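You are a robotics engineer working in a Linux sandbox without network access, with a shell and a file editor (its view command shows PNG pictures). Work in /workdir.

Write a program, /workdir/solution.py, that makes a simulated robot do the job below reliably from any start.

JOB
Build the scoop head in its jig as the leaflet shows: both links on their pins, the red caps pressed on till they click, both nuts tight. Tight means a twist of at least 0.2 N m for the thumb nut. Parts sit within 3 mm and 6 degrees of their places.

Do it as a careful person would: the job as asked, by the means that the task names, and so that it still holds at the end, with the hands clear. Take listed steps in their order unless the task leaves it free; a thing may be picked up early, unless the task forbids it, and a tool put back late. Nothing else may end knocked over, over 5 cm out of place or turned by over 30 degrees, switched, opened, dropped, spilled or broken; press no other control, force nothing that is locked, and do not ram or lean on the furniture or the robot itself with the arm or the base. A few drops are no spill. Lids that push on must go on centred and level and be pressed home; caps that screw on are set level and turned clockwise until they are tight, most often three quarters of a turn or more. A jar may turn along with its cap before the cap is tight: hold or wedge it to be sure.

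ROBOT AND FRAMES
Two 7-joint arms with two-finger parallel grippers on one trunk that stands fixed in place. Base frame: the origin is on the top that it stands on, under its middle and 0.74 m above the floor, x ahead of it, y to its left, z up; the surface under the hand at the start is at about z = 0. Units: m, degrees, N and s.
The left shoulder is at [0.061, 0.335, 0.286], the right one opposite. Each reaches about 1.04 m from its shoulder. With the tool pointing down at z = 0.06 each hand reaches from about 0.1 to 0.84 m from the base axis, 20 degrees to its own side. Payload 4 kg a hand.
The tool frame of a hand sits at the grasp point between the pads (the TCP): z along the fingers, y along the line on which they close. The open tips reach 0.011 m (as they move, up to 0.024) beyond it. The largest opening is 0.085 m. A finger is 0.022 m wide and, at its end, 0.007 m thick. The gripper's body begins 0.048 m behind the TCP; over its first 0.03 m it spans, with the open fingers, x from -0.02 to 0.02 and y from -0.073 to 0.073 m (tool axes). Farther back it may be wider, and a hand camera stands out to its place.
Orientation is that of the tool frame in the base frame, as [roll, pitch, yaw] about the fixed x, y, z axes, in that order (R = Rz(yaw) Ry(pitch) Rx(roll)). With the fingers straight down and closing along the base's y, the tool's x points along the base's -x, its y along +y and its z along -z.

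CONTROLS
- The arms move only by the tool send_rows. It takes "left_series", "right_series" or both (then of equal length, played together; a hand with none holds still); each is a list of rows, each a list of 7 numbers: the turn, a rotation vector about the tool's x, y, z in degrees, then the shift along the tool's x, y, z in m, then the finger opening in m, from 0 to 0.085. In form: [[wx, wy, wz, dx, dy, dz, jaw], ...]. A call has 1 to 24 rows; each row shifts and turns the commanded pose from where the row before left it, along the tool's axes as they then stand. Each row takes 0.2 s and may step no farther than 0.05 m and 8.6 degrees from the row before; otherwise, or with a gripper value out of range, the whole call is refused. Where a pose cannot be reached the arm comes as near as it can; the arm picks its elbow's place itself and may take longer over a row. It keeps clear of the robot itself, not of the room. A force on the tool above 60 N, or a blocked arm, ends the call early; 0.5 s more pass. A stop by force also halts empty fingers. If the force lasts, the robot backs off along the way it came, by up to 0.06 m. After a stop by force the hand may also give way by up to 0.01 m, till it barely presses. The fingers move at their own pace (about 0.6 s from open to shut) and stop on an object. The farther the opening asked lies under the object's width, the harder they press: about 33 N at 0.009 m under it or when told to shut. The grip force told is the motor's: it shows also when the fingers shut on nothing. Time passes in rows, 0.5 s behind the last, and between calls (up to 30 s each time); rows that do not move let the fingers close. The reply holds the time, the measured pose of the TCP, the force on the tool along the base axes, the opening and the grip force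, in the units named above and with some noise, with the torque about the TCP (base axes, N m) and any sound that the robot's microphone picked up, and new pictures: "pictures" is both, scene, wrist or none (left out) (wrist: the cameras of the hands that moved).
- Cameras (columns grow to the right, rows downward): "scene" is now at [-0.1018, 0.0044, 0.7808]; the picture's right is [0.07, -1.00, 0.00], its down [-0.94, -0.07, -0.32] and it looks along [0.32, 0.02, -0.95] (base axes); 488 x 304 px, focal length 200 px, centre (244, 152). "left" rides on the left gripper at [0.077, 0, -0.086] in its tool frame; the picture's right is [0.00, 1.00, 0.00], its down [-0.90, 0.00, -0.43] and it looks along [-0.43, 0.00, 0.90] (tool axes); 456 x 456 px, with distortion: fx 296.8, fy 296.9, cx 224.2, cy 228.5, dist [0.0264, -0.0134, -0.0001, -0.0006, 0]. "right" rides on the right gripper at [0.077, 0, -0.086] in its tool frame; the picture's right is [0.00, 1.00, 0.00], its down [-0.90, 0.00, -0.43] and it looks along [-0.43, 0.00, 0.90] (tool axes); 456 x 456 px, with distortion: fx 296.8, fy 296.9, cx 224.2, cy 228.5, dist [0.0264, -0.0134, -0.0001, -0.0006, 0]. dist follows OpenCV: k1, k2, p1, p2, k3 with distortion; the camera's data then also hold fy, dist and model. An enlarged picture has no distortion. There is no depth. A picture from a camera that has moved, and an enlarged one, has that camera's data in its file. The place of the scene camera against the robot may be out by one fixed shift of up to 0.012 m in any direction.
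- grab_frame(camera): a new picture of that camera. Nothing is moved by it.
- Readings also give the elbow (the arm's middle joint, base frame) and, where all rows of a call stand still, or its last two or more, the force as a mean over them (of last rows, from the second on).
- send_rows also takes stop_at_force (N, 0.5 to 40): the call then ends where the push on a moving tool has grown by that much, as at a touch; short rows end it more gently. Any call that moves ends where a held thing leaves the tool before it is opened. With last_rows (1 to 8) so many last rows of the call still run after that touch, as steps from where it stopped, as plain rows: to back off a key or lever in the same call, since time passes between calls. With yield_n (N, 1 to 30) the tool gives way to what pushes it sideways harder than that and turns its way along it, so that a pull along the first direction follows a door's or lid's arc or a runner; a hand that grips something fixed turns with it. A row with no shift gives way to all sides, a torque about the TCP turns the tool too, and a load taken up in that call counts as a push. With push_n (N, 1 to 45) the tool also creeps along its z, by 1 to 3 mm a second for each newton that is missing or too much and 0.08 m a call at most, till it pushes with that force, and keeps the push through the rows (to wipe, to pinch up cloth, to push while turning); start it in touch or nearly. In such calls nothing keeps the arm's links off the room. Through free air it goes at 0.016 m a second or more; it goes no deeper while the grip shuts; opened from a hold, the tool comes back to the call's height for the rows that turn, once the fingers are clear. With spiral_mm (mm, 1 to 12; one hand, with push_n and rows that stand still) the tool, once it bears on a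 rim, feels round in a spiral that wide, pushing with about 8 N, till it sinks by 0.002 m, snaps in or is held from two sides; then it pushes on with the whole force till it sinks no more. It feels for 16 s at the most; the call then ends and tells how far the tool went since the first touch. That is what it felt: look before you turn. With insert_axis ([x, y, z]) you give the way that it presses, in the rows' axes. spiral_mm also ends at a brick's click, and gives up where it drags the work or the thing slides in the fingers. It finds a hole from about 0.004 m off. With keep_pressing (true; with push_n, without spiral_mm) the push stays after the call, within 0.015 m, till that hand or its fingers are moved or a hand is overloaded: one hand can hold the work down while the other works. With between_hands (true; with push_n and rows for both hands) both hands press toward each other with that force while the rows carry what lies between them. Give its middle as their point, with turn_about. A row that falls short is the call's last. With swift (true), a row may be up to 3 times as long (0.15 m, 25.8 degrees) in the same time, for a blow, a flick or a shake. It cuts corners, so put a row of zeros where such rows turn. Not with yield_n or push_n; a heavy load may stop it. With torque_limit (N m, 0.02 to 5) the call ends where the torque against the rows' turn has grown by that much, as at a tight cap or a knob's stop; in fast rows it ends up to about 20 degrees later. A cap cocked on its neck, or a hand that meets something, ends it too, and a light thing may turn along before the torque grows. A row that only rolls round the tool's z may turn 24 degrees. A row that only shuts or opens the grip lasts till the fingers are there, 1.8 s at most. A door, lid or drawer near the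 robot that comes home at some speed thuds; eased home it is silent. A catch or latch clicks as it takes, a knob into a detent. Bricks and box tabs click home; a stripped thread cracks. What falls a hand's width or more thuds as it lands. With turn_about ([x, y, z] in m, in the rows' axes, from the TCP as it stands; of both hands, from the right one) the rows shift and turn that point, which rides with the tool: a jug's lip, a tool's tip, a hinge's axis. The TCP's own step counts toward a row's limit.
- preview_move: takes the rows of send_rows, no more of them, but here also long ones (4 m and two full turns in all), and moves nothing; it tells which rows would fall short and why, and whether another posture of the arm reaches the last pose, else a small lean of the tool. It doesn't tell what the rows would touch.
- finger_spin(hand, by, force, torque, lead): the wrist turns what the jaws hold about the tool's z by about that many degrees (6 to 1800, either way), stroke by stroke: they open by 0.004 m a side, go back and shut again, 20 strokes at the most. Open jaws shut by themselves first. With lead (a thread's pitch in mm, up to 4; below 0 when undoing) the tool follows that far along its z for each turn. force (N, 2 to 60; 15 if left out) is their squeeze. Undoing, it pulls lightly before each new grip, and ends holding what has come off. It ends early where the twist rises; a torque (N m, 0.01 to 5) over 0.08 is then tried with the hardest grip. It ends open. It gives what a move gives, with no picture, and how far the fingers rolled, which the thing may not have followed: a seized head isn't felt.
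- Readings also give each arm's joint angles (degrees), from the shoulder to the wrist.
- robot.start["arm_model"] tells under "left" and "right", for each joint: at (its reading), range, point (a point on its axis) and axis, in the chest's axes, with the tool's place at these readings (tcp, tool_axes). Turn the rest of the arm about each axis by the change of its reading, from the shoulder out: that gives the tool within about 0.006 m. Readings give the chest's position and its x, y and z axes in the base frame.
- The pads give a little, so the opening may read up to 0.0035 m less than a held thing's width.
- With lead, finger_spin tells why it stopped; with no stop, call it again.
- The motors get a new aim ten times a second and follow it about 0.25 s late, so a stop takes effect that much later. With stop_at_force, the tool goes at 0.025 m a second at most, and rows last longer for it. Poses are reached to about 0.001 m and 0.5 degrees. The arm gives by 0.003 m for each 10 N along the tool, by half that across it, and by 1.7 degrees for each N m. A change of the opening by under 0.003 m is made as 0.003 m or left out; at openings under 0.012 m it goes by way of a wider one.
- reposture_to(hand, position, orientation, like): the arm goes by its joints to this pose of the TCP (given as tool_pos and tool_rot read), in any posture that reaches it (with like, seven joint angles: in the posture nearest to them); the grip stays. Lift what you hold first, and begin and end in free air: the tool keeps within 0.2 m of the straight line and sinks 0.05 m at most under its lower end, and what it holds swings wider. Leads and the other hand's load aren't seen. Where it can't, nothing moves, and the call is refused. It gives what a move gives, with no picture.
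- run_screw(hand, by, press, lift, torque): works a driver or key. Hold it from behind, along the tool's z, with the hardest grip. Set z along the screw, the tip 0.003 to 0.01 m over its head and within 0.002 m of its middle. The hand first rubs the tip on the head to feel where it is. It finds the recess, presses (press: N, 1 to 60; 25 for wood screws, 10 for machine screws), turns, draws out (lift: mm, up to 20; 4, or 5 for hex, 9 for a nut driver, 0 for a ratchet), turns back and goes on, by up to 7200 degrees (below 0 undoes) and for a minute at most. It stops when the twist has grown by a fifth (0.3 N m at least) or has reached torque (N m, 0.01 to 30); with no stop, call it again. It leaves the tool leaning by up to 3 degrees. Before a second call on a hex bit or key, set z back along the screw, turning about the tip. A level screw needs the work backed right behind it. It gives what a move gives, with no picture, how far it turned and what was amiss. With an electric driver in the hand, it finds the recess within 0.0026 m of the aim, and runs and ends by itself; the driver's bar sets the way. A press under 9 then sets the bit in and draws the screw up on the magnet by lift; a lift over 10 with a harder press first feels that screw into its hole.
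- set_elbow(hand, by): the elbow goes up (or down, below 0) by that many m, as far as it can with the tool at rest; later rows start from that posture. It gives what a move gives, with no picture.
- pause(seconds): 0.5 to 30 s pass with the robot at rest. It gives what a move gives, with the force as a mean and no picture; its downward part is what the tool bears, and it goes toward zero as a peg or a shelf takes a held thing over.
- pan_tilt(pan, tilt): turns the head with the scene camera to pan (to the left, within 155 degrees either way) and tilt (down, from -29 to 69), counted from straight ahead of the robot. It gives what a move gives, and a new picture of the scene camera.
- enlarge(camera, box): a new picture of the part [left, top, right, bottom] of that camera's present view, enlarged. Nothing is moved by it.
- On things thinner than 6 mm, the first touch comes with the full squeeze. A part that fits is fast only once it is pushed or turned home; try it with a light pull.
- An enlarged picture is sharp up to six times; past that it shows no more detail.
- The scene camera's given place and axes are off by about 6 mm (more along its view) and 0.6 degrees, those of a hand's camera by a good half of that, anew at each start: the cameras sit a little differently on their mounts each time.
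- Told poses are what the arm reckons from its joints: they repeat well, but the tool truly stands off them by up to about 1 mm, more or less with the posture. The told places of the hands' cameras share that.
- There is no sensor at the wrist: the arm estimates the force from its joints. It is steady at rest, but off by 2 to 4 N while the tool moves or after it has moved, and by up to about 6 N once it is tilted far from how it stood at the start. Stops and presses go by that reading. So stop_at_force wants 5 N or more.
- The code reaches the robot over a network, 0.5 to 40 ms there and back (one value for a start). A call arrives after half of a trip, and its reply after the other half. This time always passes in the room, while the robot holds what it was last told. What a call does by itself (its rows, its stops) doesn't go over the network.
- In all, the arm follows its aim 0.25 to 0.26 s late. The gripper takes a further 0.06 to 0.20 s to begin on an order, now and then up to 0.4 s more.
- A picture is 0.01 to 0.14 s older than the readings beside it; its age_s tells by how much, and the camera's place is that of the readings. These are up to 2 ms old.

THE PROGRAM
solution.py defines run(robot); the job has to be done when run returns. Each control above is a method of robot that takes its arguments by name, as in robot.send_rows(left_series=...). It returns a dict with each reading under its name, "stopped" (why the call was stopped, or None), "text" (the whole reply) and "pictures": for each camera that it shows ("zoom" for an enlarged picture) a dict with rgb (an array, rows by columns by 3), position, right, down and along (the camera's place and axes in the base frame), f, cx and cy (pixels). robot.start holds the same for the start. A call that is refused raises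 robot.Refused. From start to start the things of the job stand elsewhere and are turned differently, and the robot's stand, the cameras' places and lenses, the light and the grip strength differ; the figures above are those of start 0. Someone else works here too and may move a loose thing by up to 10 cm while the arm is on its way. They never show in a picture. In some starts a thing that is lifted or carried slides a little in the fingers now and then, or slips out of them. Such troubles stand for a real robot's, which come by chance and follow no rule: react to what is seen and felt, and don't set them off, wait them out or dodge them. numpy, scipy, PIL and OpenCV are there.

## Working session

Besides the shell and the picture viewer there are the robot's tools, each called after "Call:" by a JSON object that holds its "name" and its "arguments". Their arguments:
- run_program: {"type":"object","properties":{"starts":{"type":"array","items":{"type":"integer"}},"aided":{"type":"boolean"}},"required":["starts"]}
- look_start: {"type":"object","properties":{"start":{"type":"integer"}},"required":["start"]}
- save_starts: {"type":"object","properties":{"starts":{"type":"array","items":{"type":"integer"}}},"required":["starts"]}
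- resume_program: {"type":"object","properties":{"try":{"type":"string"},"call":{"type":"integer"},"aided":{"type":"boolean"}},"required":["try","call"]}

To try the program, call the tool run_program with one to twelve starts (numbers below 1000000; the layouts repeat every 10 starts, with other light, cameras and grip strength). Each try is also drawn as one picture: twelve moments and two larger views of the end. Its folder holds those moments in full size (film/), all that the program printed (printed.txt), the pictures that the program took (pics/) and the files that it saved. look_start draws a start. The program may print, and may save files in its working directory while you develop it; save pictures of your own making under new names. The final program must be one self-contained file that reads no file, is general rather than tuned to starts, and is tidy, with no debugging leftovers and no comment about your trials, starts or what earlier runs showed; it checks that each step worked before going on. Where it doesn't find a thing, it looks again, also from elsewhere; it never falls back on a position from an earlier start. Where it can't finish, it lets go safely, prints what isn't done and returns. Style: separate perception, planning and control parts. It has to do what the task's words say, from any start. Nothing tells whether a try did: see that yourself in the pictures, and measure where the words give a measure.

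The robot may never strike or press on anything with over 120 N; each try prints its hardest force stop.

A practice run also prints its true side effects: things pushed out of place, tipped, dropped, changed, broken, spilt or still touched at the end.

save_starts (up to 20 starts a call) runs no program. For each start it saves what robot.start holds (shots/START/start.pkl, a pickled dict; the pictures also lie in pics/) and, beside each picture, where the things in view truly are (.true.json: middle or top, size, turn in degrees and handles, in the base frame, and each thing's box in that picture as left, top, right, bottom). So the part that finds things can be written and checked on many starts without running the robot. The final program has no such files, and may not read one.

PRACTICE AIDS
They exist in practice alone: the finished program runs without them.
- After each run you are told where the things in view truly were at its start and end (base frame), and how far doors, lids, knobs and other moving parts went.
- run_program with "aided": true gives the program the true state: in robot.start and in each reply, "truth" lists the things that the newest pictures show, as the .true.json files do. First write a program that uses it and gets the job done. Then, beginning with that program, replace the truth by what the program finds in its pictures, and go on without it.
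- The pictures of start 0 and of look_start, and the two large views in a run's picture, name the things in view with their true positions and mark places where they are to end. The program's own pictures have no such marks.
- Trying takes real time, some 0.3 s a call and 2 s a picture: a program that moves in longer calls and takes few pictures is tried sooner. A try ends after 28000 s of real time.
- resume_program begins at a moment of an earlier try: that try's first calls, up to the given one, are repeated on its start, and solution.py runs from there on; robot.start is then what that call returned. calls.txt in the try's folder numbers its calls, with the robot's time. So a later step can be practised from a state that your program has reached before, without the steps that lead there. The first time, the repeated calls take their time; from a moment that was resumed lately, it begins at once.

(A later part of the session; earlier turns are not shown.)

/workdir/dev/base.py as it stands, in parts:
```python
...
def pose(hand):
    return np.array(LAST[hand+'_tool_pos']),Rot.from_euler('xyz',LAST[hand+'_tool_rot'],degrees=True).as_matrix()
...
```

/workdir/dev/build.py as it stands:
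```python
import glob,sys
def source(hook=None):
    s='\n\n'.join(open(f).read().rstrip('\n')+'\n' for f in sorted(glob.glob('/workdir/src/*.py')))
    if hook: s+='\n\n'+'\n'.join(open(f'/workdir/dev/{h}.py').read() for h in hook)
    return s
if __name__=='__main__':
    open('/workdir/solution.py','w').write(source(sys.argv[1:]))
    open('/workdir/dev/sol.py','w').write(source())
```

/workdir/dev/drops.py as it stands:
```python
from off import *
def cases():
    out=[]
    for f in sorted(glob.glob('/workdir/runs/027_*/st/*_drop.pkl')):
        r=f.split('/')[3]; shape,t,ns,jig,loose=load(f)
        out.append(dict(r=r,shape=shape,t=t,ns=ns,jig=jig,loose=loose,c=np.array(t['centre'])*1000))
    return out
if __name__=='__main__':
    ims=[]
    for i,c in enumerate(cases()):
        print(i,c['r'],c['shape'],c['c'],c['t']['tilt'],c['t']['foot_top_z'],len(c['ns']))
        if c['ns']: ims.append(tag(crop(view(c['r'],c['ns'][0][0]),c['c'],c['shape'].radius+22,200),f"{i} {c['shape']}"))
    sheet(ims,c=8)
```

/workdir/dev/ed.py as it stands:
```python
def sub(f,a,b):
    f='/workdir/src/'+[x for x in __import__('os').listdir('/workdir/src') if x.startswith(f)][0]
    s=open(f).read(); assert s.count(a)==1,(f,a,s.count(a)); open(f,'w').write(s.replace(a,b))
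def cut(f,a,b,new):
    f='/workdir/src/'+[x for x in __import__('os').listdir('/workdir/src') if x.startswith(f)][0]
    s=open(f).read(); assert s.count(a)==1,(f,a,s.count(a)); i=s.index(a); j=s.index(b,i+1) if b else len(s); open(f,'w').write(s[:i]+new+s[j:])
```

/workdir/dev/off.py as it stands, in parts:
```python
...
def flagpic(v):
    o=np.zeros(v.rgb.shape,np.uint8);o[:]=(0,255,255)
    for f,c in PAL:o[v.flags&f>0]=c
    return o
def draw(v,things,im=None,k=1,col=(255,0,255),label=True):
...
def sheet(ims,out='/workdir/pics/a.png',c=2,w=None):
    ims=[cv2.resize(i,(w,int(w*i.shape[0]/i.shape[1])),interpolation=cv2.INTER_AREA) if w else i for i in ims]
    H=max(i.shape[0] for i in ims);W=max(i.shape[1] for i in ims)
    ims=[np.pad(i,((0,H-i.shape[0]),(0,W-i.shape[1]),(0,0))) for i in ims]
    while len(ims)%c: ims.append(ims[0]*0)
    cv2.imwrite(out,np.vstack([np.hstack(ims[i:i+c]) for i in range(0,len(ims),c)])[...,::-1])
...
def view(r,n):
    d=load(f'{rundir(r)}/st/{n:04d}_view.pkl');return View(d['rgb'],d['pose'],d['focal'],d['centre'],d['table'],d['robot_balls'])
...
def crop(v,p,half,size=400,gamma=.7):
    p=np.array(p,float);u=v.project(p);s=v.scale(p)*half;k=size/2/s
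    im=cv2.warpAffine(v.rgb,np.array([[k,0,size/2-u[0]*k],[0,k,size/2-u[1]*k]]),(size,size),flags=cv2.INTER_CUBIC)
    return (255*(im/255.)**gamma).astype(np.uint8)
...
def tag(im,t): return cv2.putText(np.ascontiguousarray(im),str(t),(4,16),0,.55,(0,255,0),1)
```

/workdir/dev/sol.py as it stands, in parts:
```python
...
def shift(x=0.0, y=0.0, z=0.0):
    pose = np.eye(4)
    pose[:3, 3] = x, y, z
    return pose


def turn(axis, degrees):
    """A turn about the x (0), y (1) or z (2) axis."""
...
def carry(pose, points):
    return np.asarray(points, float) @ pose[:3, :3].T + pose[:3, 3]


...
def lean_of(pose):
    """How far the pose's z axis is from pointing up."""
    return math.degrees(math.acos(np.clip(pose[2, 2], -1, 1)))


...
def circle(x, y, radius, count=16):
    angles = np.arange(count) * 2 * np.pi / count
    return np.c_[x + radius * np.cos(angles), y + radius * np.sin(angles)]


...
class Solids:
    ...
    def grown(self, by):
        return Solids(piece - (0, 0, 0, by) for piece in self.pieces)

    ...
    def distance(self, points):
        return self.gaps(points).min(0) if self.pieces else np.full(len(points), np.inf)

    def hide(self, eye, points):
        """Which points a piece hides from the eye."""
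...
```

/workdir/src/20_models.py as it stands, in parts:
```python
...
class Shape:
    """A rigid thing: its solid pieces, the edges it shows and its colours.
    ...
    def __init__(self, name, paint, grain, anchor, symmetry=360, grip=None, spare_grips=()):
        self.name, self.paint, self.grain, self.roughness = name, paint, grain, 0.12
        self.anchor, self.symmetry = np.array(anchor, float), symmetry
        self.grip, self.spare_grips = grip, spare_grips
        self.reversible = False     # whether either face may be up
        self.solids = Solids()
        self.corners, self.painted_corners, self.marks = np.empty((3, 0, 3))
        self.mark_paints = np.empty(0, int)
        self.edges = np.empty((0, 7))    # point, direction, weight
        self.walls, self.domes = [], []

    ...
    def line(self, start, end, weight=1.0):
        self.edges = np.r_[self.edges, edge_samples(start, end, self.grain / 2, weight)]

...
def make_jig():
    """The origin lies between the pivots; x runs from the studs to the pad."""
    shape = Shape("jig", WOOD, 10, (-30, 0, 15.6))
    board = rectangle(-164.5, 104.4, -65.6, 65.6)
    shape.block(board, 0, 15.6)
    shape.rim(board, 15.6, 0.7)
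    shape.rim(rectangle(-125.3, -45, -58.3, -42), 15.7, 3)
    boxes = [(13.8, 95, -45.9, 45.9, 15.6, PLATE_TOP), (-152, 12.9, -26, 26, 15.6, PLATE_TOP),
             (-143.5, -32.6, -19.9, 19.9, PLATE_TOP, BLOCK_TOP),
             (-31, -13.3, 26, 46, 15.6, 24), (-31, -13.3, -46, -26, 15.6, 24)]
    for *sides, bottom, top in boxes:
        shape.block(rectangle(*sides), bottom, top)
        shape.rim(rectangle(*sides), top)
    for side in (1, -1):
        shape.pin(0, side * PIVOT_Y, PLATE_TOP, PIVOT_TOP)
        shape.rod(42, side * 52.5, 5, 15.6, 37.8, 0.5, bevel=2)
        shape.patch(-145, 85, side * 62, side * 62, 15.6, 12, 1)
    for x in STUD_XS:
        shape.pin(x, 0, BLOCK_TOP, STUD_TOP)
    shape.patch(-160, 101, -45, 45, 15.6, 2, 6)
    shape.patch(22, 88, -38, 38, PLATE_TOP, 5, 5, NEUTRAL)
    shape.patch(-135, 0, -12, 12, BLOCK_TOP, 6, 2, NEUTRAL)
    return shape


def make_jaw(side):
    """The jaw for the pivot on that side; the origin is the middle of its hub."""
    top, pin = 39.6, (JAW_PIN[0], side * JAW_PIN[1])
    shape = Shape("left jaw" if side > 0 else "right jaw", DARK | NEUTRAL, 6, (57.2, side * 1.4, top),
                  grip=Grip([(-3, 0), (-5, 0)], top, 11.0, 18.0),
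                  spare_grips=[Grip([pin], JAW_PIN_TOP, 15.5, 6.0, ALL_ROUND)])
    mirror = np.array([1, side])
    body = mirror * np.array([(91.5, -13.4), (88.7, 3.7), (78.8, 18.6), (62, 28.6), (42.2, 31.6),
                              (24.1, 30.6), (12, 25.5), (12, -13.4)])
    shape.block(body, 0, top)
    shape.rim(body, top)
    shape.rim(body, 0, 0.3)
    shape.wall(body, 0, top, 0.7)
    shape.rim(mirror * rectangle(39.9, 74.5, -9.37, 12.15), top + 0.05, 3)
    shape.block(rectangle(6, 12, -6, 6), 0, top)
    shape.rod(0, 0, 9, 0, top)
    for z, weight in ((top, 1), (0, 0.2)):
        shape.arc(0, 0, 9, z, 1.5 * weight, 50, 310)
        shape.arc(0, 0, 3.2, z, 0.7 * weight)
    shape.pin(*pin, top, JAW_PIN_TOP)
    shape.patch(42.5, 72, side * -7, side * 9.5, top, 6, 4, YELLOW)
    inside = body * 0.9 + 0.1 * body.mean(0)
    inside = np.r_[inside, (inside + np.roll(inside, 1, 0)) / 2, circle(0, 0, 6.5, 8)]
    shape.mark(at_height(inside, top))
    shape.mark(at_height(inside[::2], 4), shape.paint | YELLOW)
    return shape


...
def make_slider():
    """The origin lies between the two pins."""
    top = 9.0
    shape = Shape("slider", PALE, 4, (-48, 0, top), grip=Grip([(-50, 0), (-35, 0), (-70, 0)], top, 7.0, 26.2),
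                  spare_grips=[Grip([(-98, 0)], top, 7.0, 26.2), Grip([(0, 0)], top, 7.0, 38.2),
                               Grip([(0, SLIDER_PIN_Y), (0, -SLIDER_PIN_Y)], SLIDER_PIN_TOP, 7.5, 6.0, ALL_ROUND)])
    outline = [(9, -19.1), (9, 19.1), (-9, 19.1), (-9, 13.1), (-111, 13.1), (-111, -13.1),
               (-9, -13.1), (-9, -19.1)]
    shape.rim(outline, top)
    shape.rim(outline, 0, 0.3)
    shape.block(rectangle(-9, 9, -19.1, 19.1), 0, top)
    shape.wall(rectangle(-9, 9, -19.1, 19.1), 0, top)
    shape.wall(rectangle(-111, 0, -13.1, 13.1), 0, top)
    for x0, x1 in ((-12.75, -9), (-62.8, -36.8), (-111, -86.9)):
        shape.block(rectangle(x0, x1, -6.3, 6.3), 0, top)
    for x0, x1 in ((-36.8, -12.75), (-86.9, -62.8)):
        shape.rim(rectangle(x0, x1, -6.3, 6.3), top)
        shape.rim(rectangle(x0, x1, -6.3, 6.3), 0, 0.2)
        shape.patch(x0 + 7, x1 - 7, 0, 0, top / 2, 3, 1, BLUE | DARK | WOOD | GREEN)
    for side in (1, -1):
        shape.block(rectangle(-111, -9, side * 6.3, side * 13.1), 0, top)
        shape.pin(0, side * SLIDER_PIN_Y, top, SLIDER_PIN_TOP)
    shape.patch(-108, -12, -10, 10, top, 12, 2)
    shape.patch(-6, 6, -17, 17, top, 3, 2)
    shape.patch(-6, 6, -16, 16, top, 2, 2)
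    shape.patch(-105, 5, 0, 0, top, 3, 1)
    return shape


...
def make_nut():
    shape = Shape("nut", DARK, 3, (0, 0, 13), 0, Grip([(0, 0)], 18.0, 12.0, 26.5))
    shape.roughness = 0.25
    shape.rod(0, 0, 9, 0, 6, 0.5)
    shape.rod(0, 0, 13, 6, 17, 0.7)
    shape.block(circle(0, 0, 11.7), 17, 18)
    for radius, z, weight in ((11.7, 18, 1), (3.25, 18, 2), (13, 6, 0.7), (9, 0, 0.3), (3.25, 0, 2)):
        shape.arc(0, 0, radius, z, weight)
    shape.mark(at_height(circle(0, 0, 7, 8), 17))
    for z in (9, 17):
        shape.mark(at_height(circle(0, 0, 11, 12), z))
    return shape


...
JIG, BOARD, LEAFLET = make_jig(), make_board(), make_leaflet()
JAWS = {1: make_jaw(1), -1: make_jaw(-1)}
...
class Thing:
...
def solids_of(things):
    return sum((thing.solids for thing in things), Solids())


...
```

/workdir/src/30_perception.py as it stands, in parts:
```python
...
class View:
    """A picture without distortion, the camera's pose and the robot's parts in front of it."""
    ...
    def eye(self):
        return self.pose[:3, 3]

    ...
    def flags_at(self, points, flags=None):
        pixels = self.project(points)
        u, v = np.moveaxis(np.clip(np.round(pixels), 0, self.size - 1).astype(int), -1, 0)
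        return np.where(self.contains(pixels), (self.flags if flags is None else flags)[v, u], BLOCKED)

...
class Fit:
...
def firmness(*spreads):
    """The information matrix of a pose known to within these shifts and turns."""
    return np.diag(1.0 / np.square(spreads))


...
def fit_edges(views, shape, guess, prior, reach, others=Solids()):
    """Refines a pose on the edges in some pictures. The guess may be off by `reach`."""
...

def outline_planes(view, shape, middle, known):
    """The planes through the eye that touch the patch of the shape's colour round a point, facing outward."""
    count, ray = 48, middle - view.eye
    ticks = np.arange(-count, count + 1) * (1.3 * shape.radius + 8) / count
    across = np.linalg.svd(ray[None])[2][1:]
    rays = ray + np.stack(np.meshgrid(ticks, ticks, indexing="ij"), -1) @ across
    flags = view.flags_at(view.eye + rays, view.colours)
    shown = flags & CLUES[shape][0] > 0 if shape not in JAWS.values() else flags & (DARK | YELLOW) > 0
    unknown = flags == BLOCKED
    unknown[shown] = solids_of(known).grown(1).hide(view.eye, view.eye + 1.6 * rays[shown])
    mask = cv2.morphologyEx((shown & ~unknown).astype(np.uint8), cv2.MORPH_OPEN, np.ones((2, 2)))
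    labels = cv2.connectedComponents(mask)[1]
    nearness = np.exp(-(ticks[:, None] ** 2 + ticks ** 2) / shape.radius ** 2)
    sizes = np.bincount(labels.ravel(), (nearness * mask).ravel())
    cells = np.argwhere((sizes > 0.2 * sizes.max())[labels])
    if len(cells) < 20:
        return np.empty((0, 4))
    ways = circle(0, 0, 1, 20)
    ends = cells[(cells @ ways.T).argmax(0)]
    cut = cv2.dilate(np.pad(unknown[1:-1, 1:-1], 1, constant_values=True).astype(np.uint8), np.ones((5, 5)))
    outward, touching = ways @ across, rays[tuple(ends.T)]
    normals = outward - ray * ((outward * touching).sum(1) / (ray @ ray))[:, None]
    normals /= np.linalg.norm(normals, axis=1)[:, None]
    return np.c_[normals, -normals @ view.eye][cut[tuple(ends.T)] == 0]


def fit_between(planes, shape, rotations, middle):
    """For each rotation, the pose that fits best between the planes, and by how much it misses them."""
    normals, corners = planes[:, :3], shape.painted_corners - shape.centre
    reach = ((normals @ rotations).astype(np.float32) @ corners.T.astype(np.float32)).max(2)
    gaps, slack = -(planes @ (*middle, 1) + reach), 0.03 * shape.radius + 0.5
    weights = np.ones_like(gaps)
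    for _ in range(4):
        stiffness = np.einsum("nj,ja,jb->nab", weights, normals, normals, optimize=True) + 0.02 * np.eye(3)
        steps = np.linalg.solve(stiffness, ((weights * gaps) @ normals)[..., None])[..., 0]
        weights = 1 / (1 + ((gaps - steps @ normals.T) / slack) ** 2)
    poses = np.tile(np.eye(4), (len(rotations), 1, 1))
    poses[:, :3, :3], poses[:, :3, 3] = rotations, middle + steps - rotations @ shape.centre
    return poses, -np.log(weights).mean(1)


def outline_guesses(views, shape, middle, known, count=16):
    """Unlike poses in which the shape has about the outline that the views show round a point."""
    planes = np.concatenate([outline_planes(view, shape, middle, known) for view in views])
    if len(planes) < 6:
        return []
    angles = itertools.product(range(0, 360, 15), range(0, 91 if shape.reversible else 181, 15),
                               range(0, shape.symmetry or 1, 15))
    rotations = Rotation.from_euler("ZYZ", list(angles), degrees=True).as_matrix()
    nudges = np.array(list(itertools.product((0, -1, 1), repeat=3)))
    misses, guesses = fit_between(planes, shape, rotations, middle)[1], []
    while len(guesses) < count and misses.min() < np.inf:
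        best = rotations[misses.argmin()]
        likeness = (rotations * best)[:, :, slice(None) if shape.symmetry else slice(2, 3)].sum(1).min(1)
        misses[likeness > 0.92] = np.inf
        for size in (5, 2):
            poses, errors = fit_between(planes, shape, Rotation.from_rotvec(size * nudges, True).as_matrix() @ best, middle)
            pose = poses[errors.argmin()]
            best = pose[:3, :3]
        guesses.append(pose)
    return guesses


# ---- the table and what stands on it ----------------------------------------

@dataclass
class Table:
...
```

View /workdir/pics/a.png

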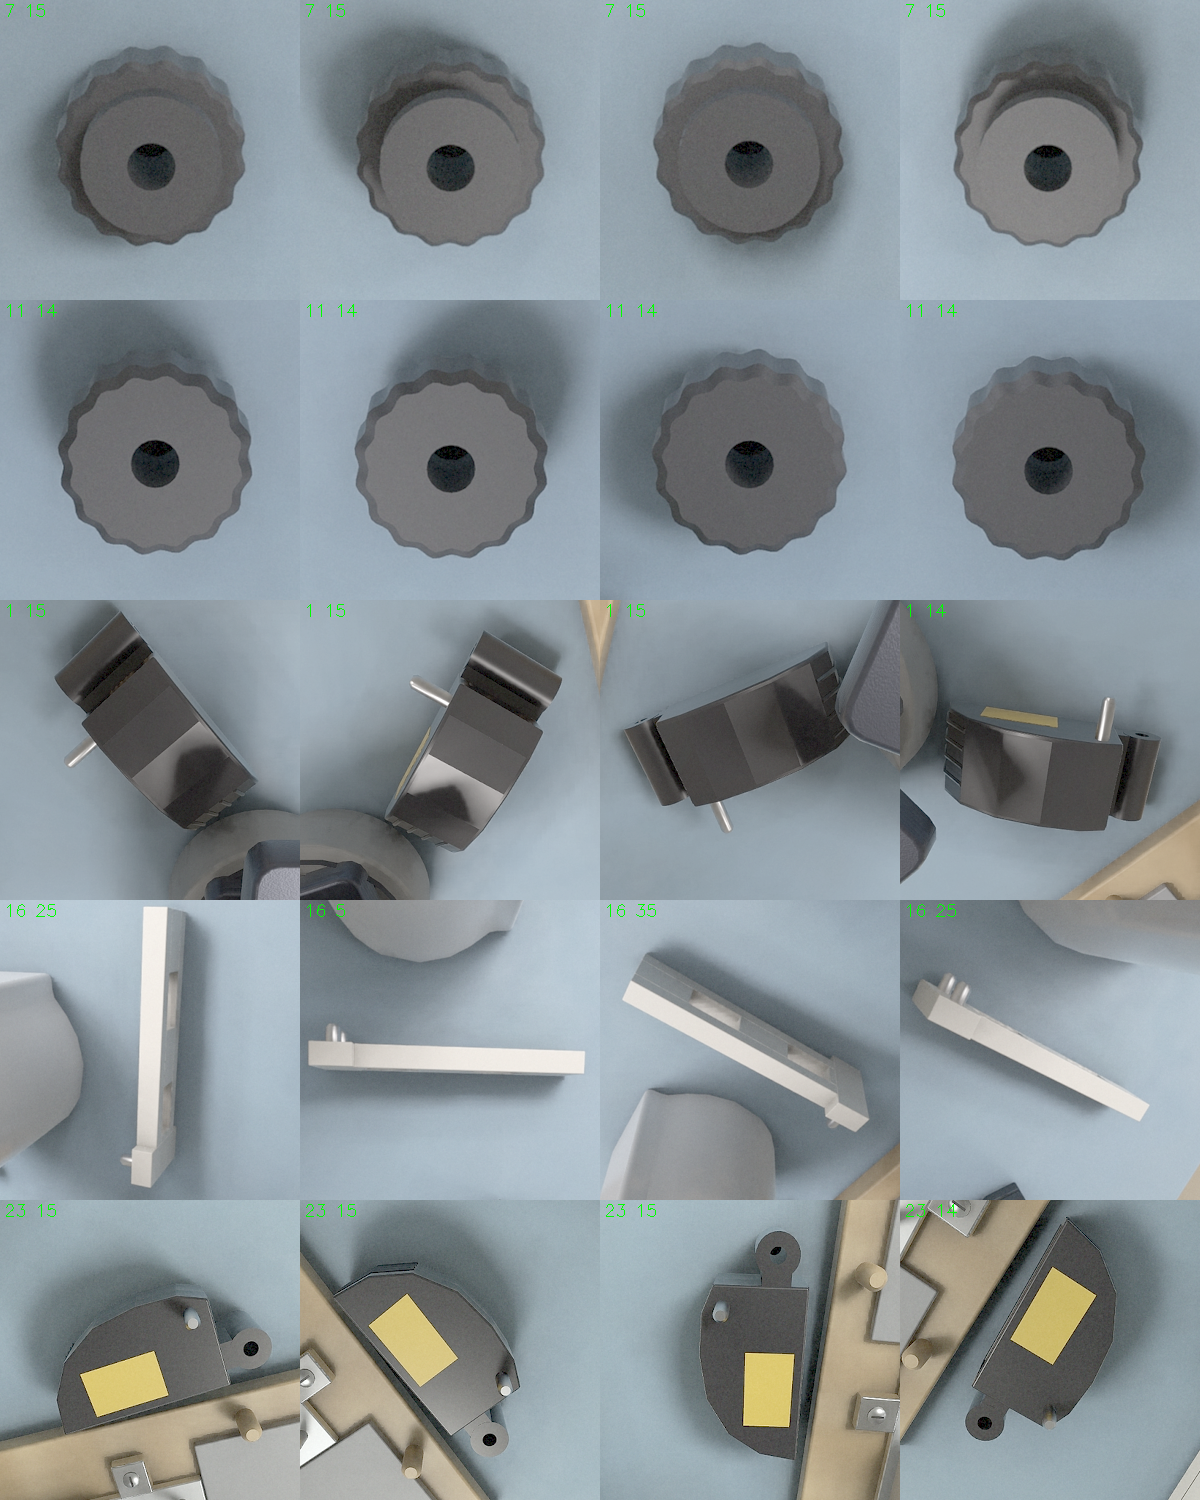

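```bash
cd /workdir/dev; cat > _t.py <<'EOF'
from drops import *
C=cases(); ims=[]
for i in (1,16,23,25,18):
    c=C[i]; sh=c['shape']
    for w,n in c['ns'][:3]:
        v=view(c['r'],n)
        for rgb in (v.rgb,flagpic(v)):
            v2=View(rgb,v.pose,v.focal,v.centre,v.table,v.robot_balls)
            ims.append(tag(crop(v2,c['c'],c['shape'].radius+14,260,.6 if rgb is v.rgb else 1),f'{i}'))
sheet(ims,c=6)
EOF
python3 _t.py
```

```text
(no output)
```

View /workdir/pics/a.png

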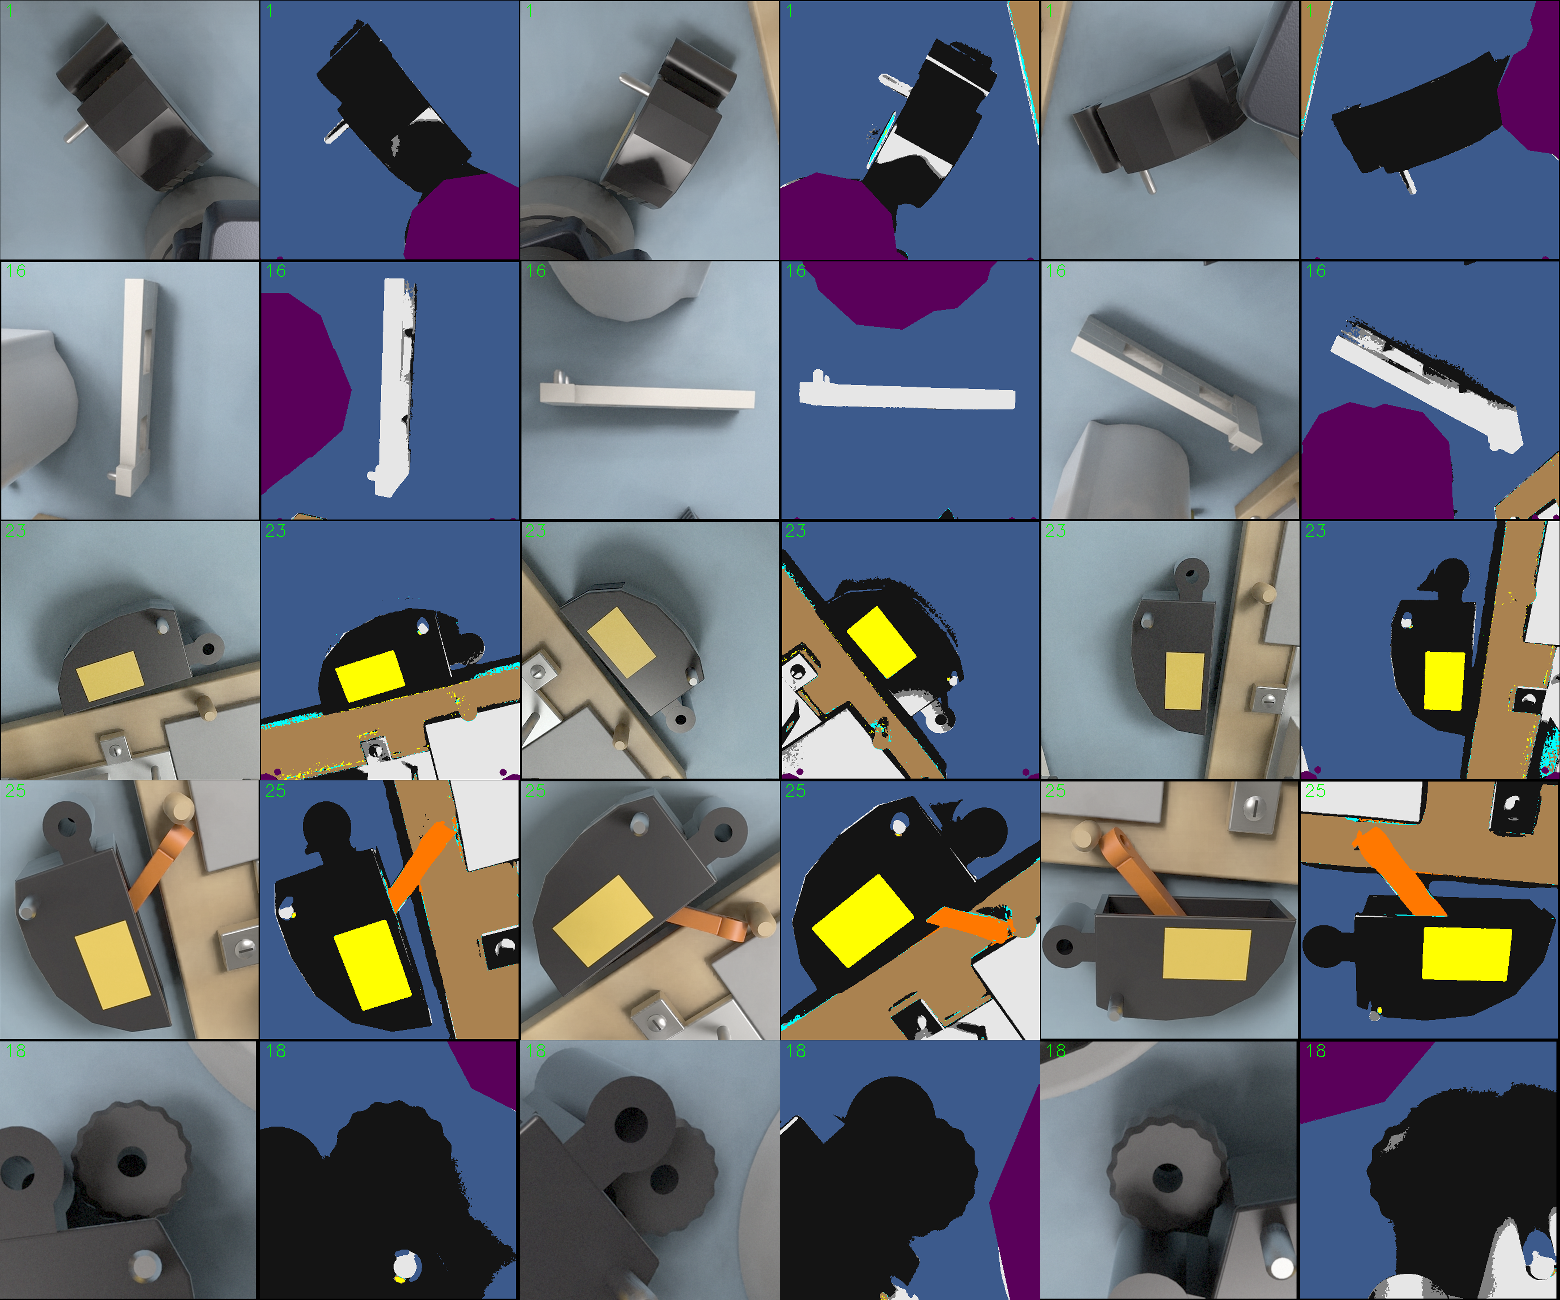

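```bash
cd /workdir/dev; cat > _e.py <<'EOF'
from ed import *
cut('30','def outline_planes(','def fit_between(','''def outline_planes(view, shape, middle, known):
    """The planes through the eye that touch the patch of the shape's colour round a point, facing outward."""
    count, ray = 48, middle - view.eye
    spacing = (1.3 * shape.radius + 8) / count
    ticks = np.arange(-count, count + 1) * spacing
    across = np.linalg.svd(ray[None])[2][1:]
    rays = ray + np.stack(np.meshgrid(ticks, ticks, indexing="ij"), -1) @ across
    flags = view.flags_at(view.eye + rays, view.colours)
    shown, unknown = flags & shape.patch_paint > 0, flags == BLOCKED
    lookalikes = solids_of(thing for thing in known if thing.shape.patch_paint & shape.patch_paint)
    unknown[shown] = lookalikes.grown(1).hide(view.eye, view.eye + 1.6 * rays[shown])
    mask = cv2.morphologyEx((shown & ~unknown).astype(np.uint8), cv2.MORPH_CLOSE, np.ones((3, 3)))
    size = 2 * round(0.13 * np.ptp(shape.painted_corners, axis=0).min() / spacing) + 1
    mask = cv2.morphologyEx(mask, cv2.MORPH_OPEN, cv2.getStructuringElement(cv2.MORPH_ELLIPSE, (size, size)))
    labels = cv2.connectedComponents(mask)[1]
    nearness = np.exp(-(ticks[:, None] ** 2 + ticks ** 2) / shape.radius ** 2)
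    sizes = np.bincount(labels.ravel(), (nearness * mask).ravel())
    cells = np.argwhere((sizes > 0.2 * sizes.max())[labels])
    if len(cells) < 20:
        return np.empty((0, 4))
    ways = circle(0, 0, 1, 20)
    ends = tuple(cells[(cells @ ways.T).argmax(0)].T)
    cut = cv2.dilate(np.pad(unknown[1:-1, 1:-1], 1, constant_values=True).astype(np.uint8), np.ones((size + 4,) * 2))
    outward = ways @ across
    normals = outward - ray * ((outward * rays[ends]).sum(1) / (ray @ ray))[:, None]
    normals /= np.linalg.norm(normals, axis=1)[:, None]
    return np.c_[normals, -normals @ view.eye][cut[ends] == 0]


''')
cut('30','def fit_between(','# ---- the table and what stands on it','''def fit_between(planes, shape, rotations, middle):
    """For each rotation, the pose that fits best between the planes and the table, and by how much it misses."""
    def reach(normals, corners):
        return ((normals @ rotations).astype(np.float32) @ (corners - shape.centre).T.astype(np.float32)).max(2)

    down = np.array([(0, 0, -1.0)] * 3)
    normals = np.r_[planes[:, :3], down]
    gaps = -np.c_[planes @ (*middle, 1) + reach(planes[:, :3], shape.painted_corners),
                  reach(down, shape.corners) - middle[2]]
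    weights, slack = np.ones_like(gaps), 0.03 * shape.radius + 0.5
    for _ in range(4):
        stiffness = np.einsum("nj,ja,jb->nab", weights, normals, normals, optimize=True) + 0.02 * np.eye(3)
        steps = np.linalg.solve(stiffness, ((weights * gaps) @ normals)[..., None])[..., 0]
        errors = (gaps - steps @ normals.T) / slack
        weights = 1 / (1 + errors ** 2)
        weights[errors[:, -1] < 0, -3:] = 5
    poses = np.tile(np.eye(4), (len(rotations), 1, 1))
    poses[:, :3, :3], poses[:, :3, 3] = rotations, middle + steps - rotations @ shape.centre
    return poses, np.log1p(errors[:, :-2] ** 2).mean(1)


def outline_guesses(views, shape, middle, known, count=24):
    """Unlike poses in which the shape has about the outline that the views show round a point."""
    planes = np.concatenate([outline_planes(view, shape, middle, known) for view in views])
    if len(planes) < 6:
        return []
    angles = itertools.product(range(0, 360, 15), range(0, 91 if shape.reversible else 181, 15),
                               range(0, shape.symmetry or 1, 15))
    rotations = Rotation.from_euler("ZYZ", list(angles), degrees=True).as_matrix()
    nudges = np.array(list(itertools.product((0, -1, 1), repeat=3)))
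    misses, guesses = fit_between(planes, shape, rotations, middle)[1], []
    while len(guesses) < count and misses.min() < np.inf:
        best = rotations[misses.argmin()]
        misses[(rotations * best).sum(1)[:, 0 if shape.symmetry else 2:].min(1) > 0.92] = np.inf
        for size in (5, 2):
            nearby = Rotation.from_rotvec(size * nudges, degrees=True).as_matrix() @ best
            poses, errors = fit_between(planes, shape, nearby, middle)
            best = nearby[errors.argmin()]
        guesses.append(poses[errors.argmin()])
    return guesses


def fit_fallen(views, shape, middle, known, guesses=()):
    """Fits a part that may lie in any way at about that point."""
    def merit(fit):
        corners = carry(fit.pose, shape.corners)
        sunk = -min(corners[:, 2].min(), others.distance(corners).min())
        return fit.support - 0.04 * max(0.0, sunk - 1)

    others = solids_of(known).grown(-1)
    prior = firmness(3, 3, 3, 8, 8, 8 if shape.symmetry else 0.1)
    fits = [fit_edges(views, shape, guess, prior, 2 + shape.radius / 15, others)
            for guess in [*guesses, *outline_guesses(views, shape, middle, known)]]
    fits = [fit_edges(views, shape, fit.pose, prior, 1.5, others) for fit in sorted(fits, key=merit)[-6:]]
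    best = max(fits, key=merit, default=None)
    return best and replace(best, support=merit(best))


''')
sub('20','''        self.reversible = False     # whether either face may be up
''','''        self.reversible = False     # whether either face may be up
        self.patch_paint = paint    # what tells it from the things about it, however it lies
''')
sub('20','''    mirror = np.array([1, side])
''','''    shape.patch_paint = DARK
    mirror = np.array([1, side])
''')
sub('20','''    shape = Shape("jig", WOOD, 10, (-30, 0, 15.6))
''','''    shape = Shape("jig", WOOD, 10, (-30, 0, 15.6))
    shape.patch_paint = WOOD | PALE
''')
EOF
python3 _e.py && python3 build.py && cat > t_drop.py <<'EOF'
import os; os.environ['OMP_NUM_THREADS']='1'; os.environ['OPENBLAS_NUM_THREADS']='1'
from drops import *
C=cases(); NV=int(os.environ.get('NV',3))
def one(i):
    c=C[i]; sh=c['shape']
    if not c['ns']: return None
    sh={1:JAWS[1],8:JAWS[-1],9:JAWS[1]}.get(i,sh)
    rng=np.random.default_rng(i)
    views=[view(c['r'],n) for w,n in c['ns'][:NV]]
    mid=c['c']+rng.normal(0,4,3)
    jig=Thing(JIG,c['jig'])
    t=time.process_time()
    f=fit_fallen(views,sh,mid,[jig])
    if not f: print(i,sh,'none'); return None
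    th=Thing(sh,f.pose)
    tilt=c['t']['tilt']; tilt=min(tilt,180-tilt) if sh.reversible else tilt
    bad=abs(lean_of(f.pose)-tilt)>6 or abs(th.centre-c['c']).max()>3
    print(i,sh,f'sup {f.support:.2f} lean {lean_of(f.pose):.0f} true {tilt} err',th.centre-c['c'],f'low {carry(f.pose,sh.corners)[:,2].min():.1f}',f't {time.process_time()-t:.1f}','BAD'*int(bad),flush=True)
    v=views[0]; v2=View(draw(v,[th],label=False),v.pose,v.focal,v.centre,v.table,v.robot_balls)
    return tag(crop(v2,c['c'],sh.radius+10,260,1),i)
if __name__=='__main__':
    from multiprocessing import Pool
    L=[int(a) for a in sys.argv[1:]] or range(len(C))
    with Pool(2) as p: ims=p.map(one,L,1)
    sheet([i for i in ims if i is not None],c=6)
EOF
python3 t_drop.py | sort -n | awk '{printf "%s %s; ", $1, $(NF>0?0:0) ~ /BAD/ ? "\n"$0"\n" : ($2=="left"||$2=="right"?$5:$4)}'; echo; echo ONE; NV=1 python3 t_drop.py | sort -n | grep BAD;  echo TWO; NV=2 python3 t_drop.py | sort -n | grep BAD
```

```text
0 0.78; 1 0.60; 2 0.80; 3 0.70; 5 0.72; 6 0.61; 7 
7 nut sup 0.78 lean 4 true 180 err [ 0.1 -0.5 -0.6] low -1.1 t 0.7 BAD
; 8 0.91; 9 
9 left jaw sup 0.30 lean 94 true 90 err [-5.2  9.6 11.9] low -0.6 t 0.9 BAD
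; 10 0.77; 11 0.86; 12 0.80; 13 0.91; 14 0.74; 15 0.76; 16 
16 slider sup 0.76 lean 90 true 90 err [0.8 9.3 0.2] low 0.5 t 1.2 BAD
; 17 0.87; 18 0.75; 19 0.92; 20 0.81; 21 0.89; 22 0.65; 23 0.86; 24 0.84; 25 
25 link sup 0.42 lean 79 true 80 err [  4.5 -22.6  24.5] low 3.3 t 0.7 BAD
; 26 0.93; 27 0.74; 28 0.69; 29 0.65; 30 
30 left jaw sup 0.69 lean 95 true 90 err [-7.7 13.9 -0.7] low -1.4 t 1.2 BAD
; 31 0.89; 32 0.83; 33 0.89; 34 0.88; 35 0.95; 36 0.64; 37 0.97; 
ONE
1 left jaw sup 0.73 lean 93 true 90 err [  7.7 -15.7  12.3] low 1.7 t 0.4 BAD
7 nut sup 0.78 lean 9 true 180 err [ 0.1 -3.4 11.3] low 10.1 t 0.3 BAD
8 right jaw sup 0.46 lean 92 true 0 err [-5.3 16.   7. ] low -0.0 t 0.4 BAD
9 left jaw sup 0.79 lean 96 true 90 err [ -1.4 -14.1  32.2] low 3.4 t 0.4 BAD
10 link sup 0.88 lean 100 true 90 err [ 9.3  1.6 23.2] low 0.1 t 0.3 BAD
13 bush sup 0.77 lean 99 true 90 err [-2.4 -0.7 -2.8] low -4.3 t 0.2 BAD
14 left jaw sup 0.34 lean 116 true 0 err [ 6.9  6.5 12.4] low 4.7 t 0.4 BAD
15 right jaw sup 0.29 lean 96 true 0 err [ -5.5 -17.4   8.9] low -0.0 t 0.4 BAD
16 slider sup 0.85 lean 108 true 90 err [1.4 6.3 4.3] low -0.1 t 0.5 BAD
21 bush sup 0.82 lean 15 true 0 err [ 3.9  1.9 -4.8] low -5.5 t 0.2 BAD
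22 left jaw sup 0.45 lean 105 true 90 err [-6.3  5.7 20.2] low 0.4 t 0.4 BAD
23 right jaw sup 0.47 lean 93 true 0 err [  5.  -11.5  28.7] low 6.7 t 0.4 BAD
25 link sup 0.85 lean 79 true 80 err [  3.6 -23.9  20.8] low 0.6 t 0.3 BAD
28 bush sup 0.72 lean 21 true 0 err [-3.1 -2.8 -6.7] low -7.7 t 0.2 BAD
30 left jaw sup 0.88 lean 95 true 90 err [-10.7  12.8   2.3] low -0.6 t 0.4 BAD
33 link sup 0.65 lean 116 true 0 err [ 9.8 -1.8  6.8] low -3.8 t 0.2 BAD
35 cover sup 0.69 lean 5 true 4 err [ 2.4  5.  -3.7] low -3.6 t 0.3 BAD
TWO
7 nut sup 0.82 lean 3 true 180 err [ 0.  -0.5 -0.4] low -0.9 t 0.5 BAD
9 left jaw sup 0.37 lean 68 true 90 err [-16.2  12.5  41.1] low 4.1 t 0.7 BAD
11 nut sup 0.85 lean 7 true 0 err [ 1.1 -1.1 -1.2] low -2.3 t 0.5 BAD
14 left jaw sup 0.26 lean 77 true 0 err [-6.3 16.4 27.9] low 0.7 t 0.7 BAD
15 right jaw sup 0.29 lean 87 true 0 err [ 7.3 -7.4 19.3] low 3.6 t 0.6 BAD
16 slider sup 0.66 lean 93 true 90 err [1.3 8.7 0.6] low 1.0 t 0.8 BAD
18 nut sup 0.68 lean 6 true 0 err [-1.2  1.3 -0.6] low -1.5 t 0.5 BAD
22 left jaw sup 0.67 lean 90 true 90 err [ 2.7  0.  -3.3] low -2.8 t 0.7 BAD
25 link sup 0.41 lean 75 true 80 err [  7.5 -22.8  26.4] low 3.2 t 0.5 BAD
```

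```bash
cd /workdir/dev; cat > _t.py <<'EOF'
from drops import *
C=cases(); ims=[]
for i in (9,14,30,16):
    c=C[i]; sh={1:JAWS[1],8:JAWS[-1],9:JAWS[1]}.get(i,c['shape']); jig=Thing(JIG,c['jig'])
    mid=c['c']+np.random.default_rng(i).normal(0,4,3)
    views=[view(c['r'],n) for w,n in c['ns'][:3]]
    f=fit_fallen(views,sh,mid,[jig])
    for v in views:
        P=outline_planes(v,sh,mid,[jig])
        im=flagpic(v)
        for p in P:
            n=p[:3]@v.pose[:3,:3]; l=np.array([n[0],n[1],n[2]*v.focal-n[:2]@v.centre]); l/=np.hypot(*l[:2])
            q=-l[2]*l[:2]; d=np.array([-l[1],l[0]])*2000
            cv2.line(im,tuple((q-d).astype(int)),tuple((q+d).astype(int)),(255,0,0),1)
        ims+=[tag(draw(v,[Thing(sh,f.pose)],label=False),i),im]
sheet(ims,c=6,w=270)
EOF
python3 _t.py
```

```text
(no output)
```

View /workdir/pics/a.png

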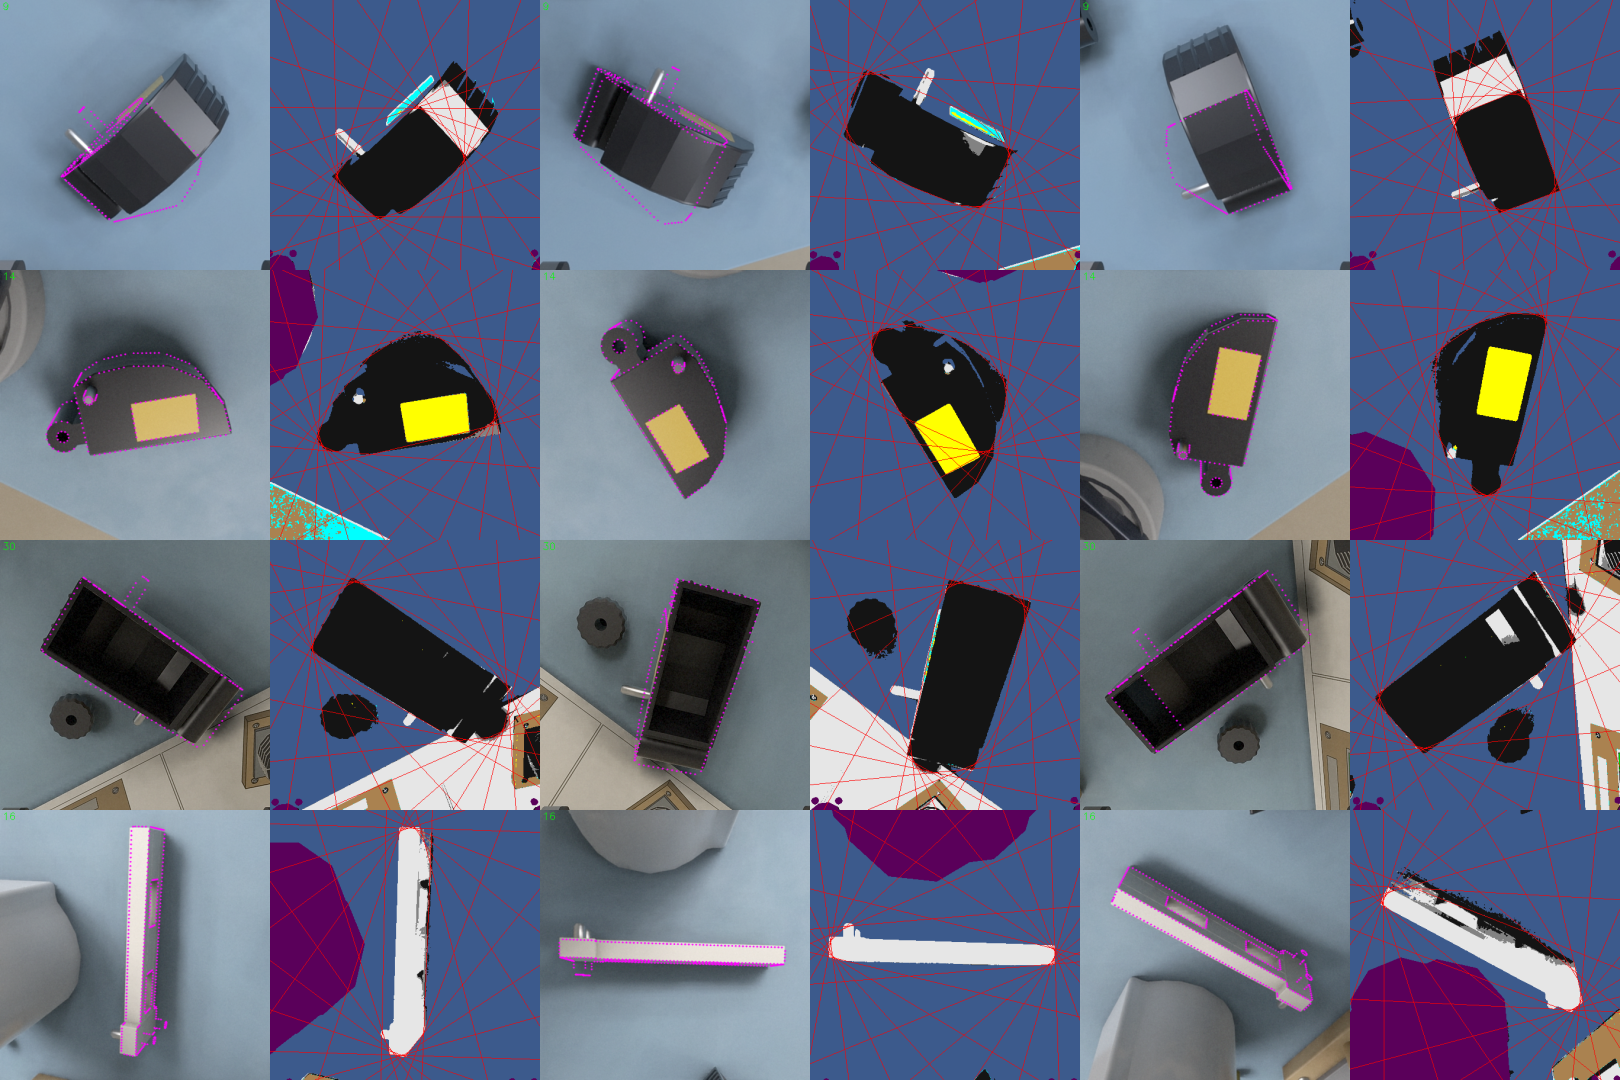

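```bash
cd /workdir/dev; cat > _e.py <<'EOF'
from ed import *
sub('30','''def outline_planes(view, shape, middle, known):
    """The planes through the eye that touch the patch of the shape's colour round a point, facing outward."""''','''def outline_planes(view, shape, paint, middle, known):
    """The planes through the eye that touch the patch of a colour round a point, facing outward."""''')
sub('30','''    shown, unknown = flags & shape.patch_paint > 0, flags == BLOCKED
    lookalikes = solids_of(thing for thing in known if thing.shape.patch_paint & shape.patch_paint)
''','''    shown, unknown = flags & paint > 0, flags == BLOCKED
    lookalikes = solids_of(thing for thing in known if thing.shape.patch_paints[0] & shape.patch_paints[0])
''')
sub('30','''def outline_guesses(views, shape, middle, known, count=24):
    """Unlike poses in which the shape has about the outline that the views show round a point."""
    planes = np.concatenate([outline_planes(view, shape, middle, known) for view in views])
''','''def outline_guesses(views, shape, paint, middle, known, count=20):
    """Unlike poses in which the shape has about the outline that the views show round a point."""
    planes = np.concatenate([outline_planes(view, shape, paint, middle, known) for view in views])
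''')
cut('30','def fit_fallen(','# ---- the table and what stands on it','''def half_turns(shape, pose):
    """The poses that a part's outline hardly tells from this one."""
    middle = (shape.painted_corners.min(0) + shape.painted_corners.max(0)) / 2
    return [pose @ shift(*middle) @ turn(axis, 180) @ shift(*-middle) for axis in range(3)]


def fit_fallen(views, shape, middle, known, guesses=()):
    """Fits a part that may lie in any way at about that point."""
    def refined(pose, reach):
        fit = fit_edges(views, shape, pose, prior, reach, others)
        corners = carry(fit.pose, shape.corners)
        sunk = -min(corners[:, 2].min(), others.distance(corners).min())
        return replace(fit, support=fit.support - 0.04 * max(0.0, sunk - 1))

    def best(count, poses, reach):
        return sorted((refined(pose, reach) for pose in poses), key=lambda fit: -fit.support)[:count]

    others = solids_of(known).grown(-1)
    prior, wide = firmness(3, 3, 3, 8, 8, 8 if shape.symmetry else 0.1), 2 + shape.radius / 15
    fits = best(6, [*guesses, *(pose for paint in shape.patch_paints
                                for pose in outline_guesses(views, shape, paint, middle, known))], wide)
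    fits += best(3, [pose for fit in fits[:2] for pose in half_turns(shape, fit.pose)], wide)
    fit = next(iter(best(1, [fit.pose for fit in fits], 1.5)), Fit(shift(*middle), np.zeros((6, 6)), 0.0))
    if shape.reversible and lean_of(fit.pose) > 90:
        fit.pose = half_turns(shape, fit.pose)[0]
    return fit


''')
sub('20','''        self.patch_paint = paint    # what tells it from the things about it, however it lies
''','''        self.patch_paints = [paint]     # the colours that it shows however it lies, by a strict and a wide measure
''')
sub('20','''    shape.patch_paint = DARK
''','''    shape.patch_paints = [DARK, DARK | NEUTRAL | YELLOW]
''')
sub('20','''    shape.patch_paint = WOOD | PALE
''','''    shape.patch_paints = [WOOD | PALE]
''')
sub('20','''    outline = [(9, -19.1)''','''    shape.patch_paints = [PALE, NEUTRAL]
    outline = [(9, -19.1)''')
sub('20','''    shape.roughness = 0.25
''','''    shape.roughness, shape.patch_paints = 0.25, [DARK, DARK | NEUTRAL]
''')
EOF
python3 _e.py && python3 build.py && cat > t3.sh <<'EOF'
python3 t_drop.py | sort -n | awk '{printf "%s %s; ", $1, $0 ~ /BAD/ ? "\n"$0"\n" : ($2=="left"||$2=="right"?$5:$4)}'; echo;  echo TWO; NV=2 python3 t_drop.py | sort -n | grep BAD
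EOF
bash t3.sh
```

```text
0 0.78; 1 0.61; 2 0.80; 3 0.76; 5 0.72; 6 0.61; 7 
7 nut sup 0.77 lean 3 true 180 err [-0.3 -0.6 -0.5] low -1.1 t 1.2 BAD
; 8 0.91; 9 
9 left jaw sup 0.84 lean 90 true 90 err [-13.5 -10.7  -0.1] low -0.3 t 1.8 BAD
; 10 0.77; 11 0.86; 12 0.82; 13 0.91; 14 0.74; 15 0.77; 16 
16 slider sup 0.76 lean 90 true 90 err [0.8 9.3 0.2] low 0.5 t 2.2 BAD
; 17 0.87; 18 0.78; 19 0.92; 20 0.83; 21 0.89; 22 0.65; 23 0.87; 24 0.84; 25 
25 link sup 0.32 lean 79 true 80 err [  3.3 -19.9  17.5] low -4.0 t 0.8 BAD
; 26 0.94; 27 0.74; 28 0.69; 29 0.69; 30 
30 left jaw sup 0.69 lean 95 true 90 err [-7.7 13.9 -0.7] low -1.4 t 1.9 BAD
; 31 0.89; 32 0.83; 33 0.90; 34 0.89; 35 0.95; 36 0.64; 37 0.98; 
TWO
7 nut sup 0.82 lean 3 true 180 err [ 0.  -0.5 -0.4] low -0.9 t 0.9 BAD
9 left jaw sup 0.87 lean 90 true 90 err [-13.7 -10.6  -0.5] low -0.5 t 1.2 BAD
11 nut sup 0.87 lean 9 true 0 err [ 1.5 -1.3 -1.3] low -2.6 t 0.8 BAD
16 slider sup 0.66 lean 93 true 90 err [1.3 8.7 0.6] low 1.0 t 1.4 BAD
18 nut sup 0.67 lean 10 true 0 err [-1.   0.9  1.5] low 0.1 t 0.8 BAD
22 left jaw sup 0.67 lean 90 true 90 err [ 2.7  0.  -3.3] low -2.8 t 1.3 BAD
25 link sup 0.41 lean 75 true 80 err [  7.5 -22.8  26.4] low 3.2 t 0.5 BAD
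```

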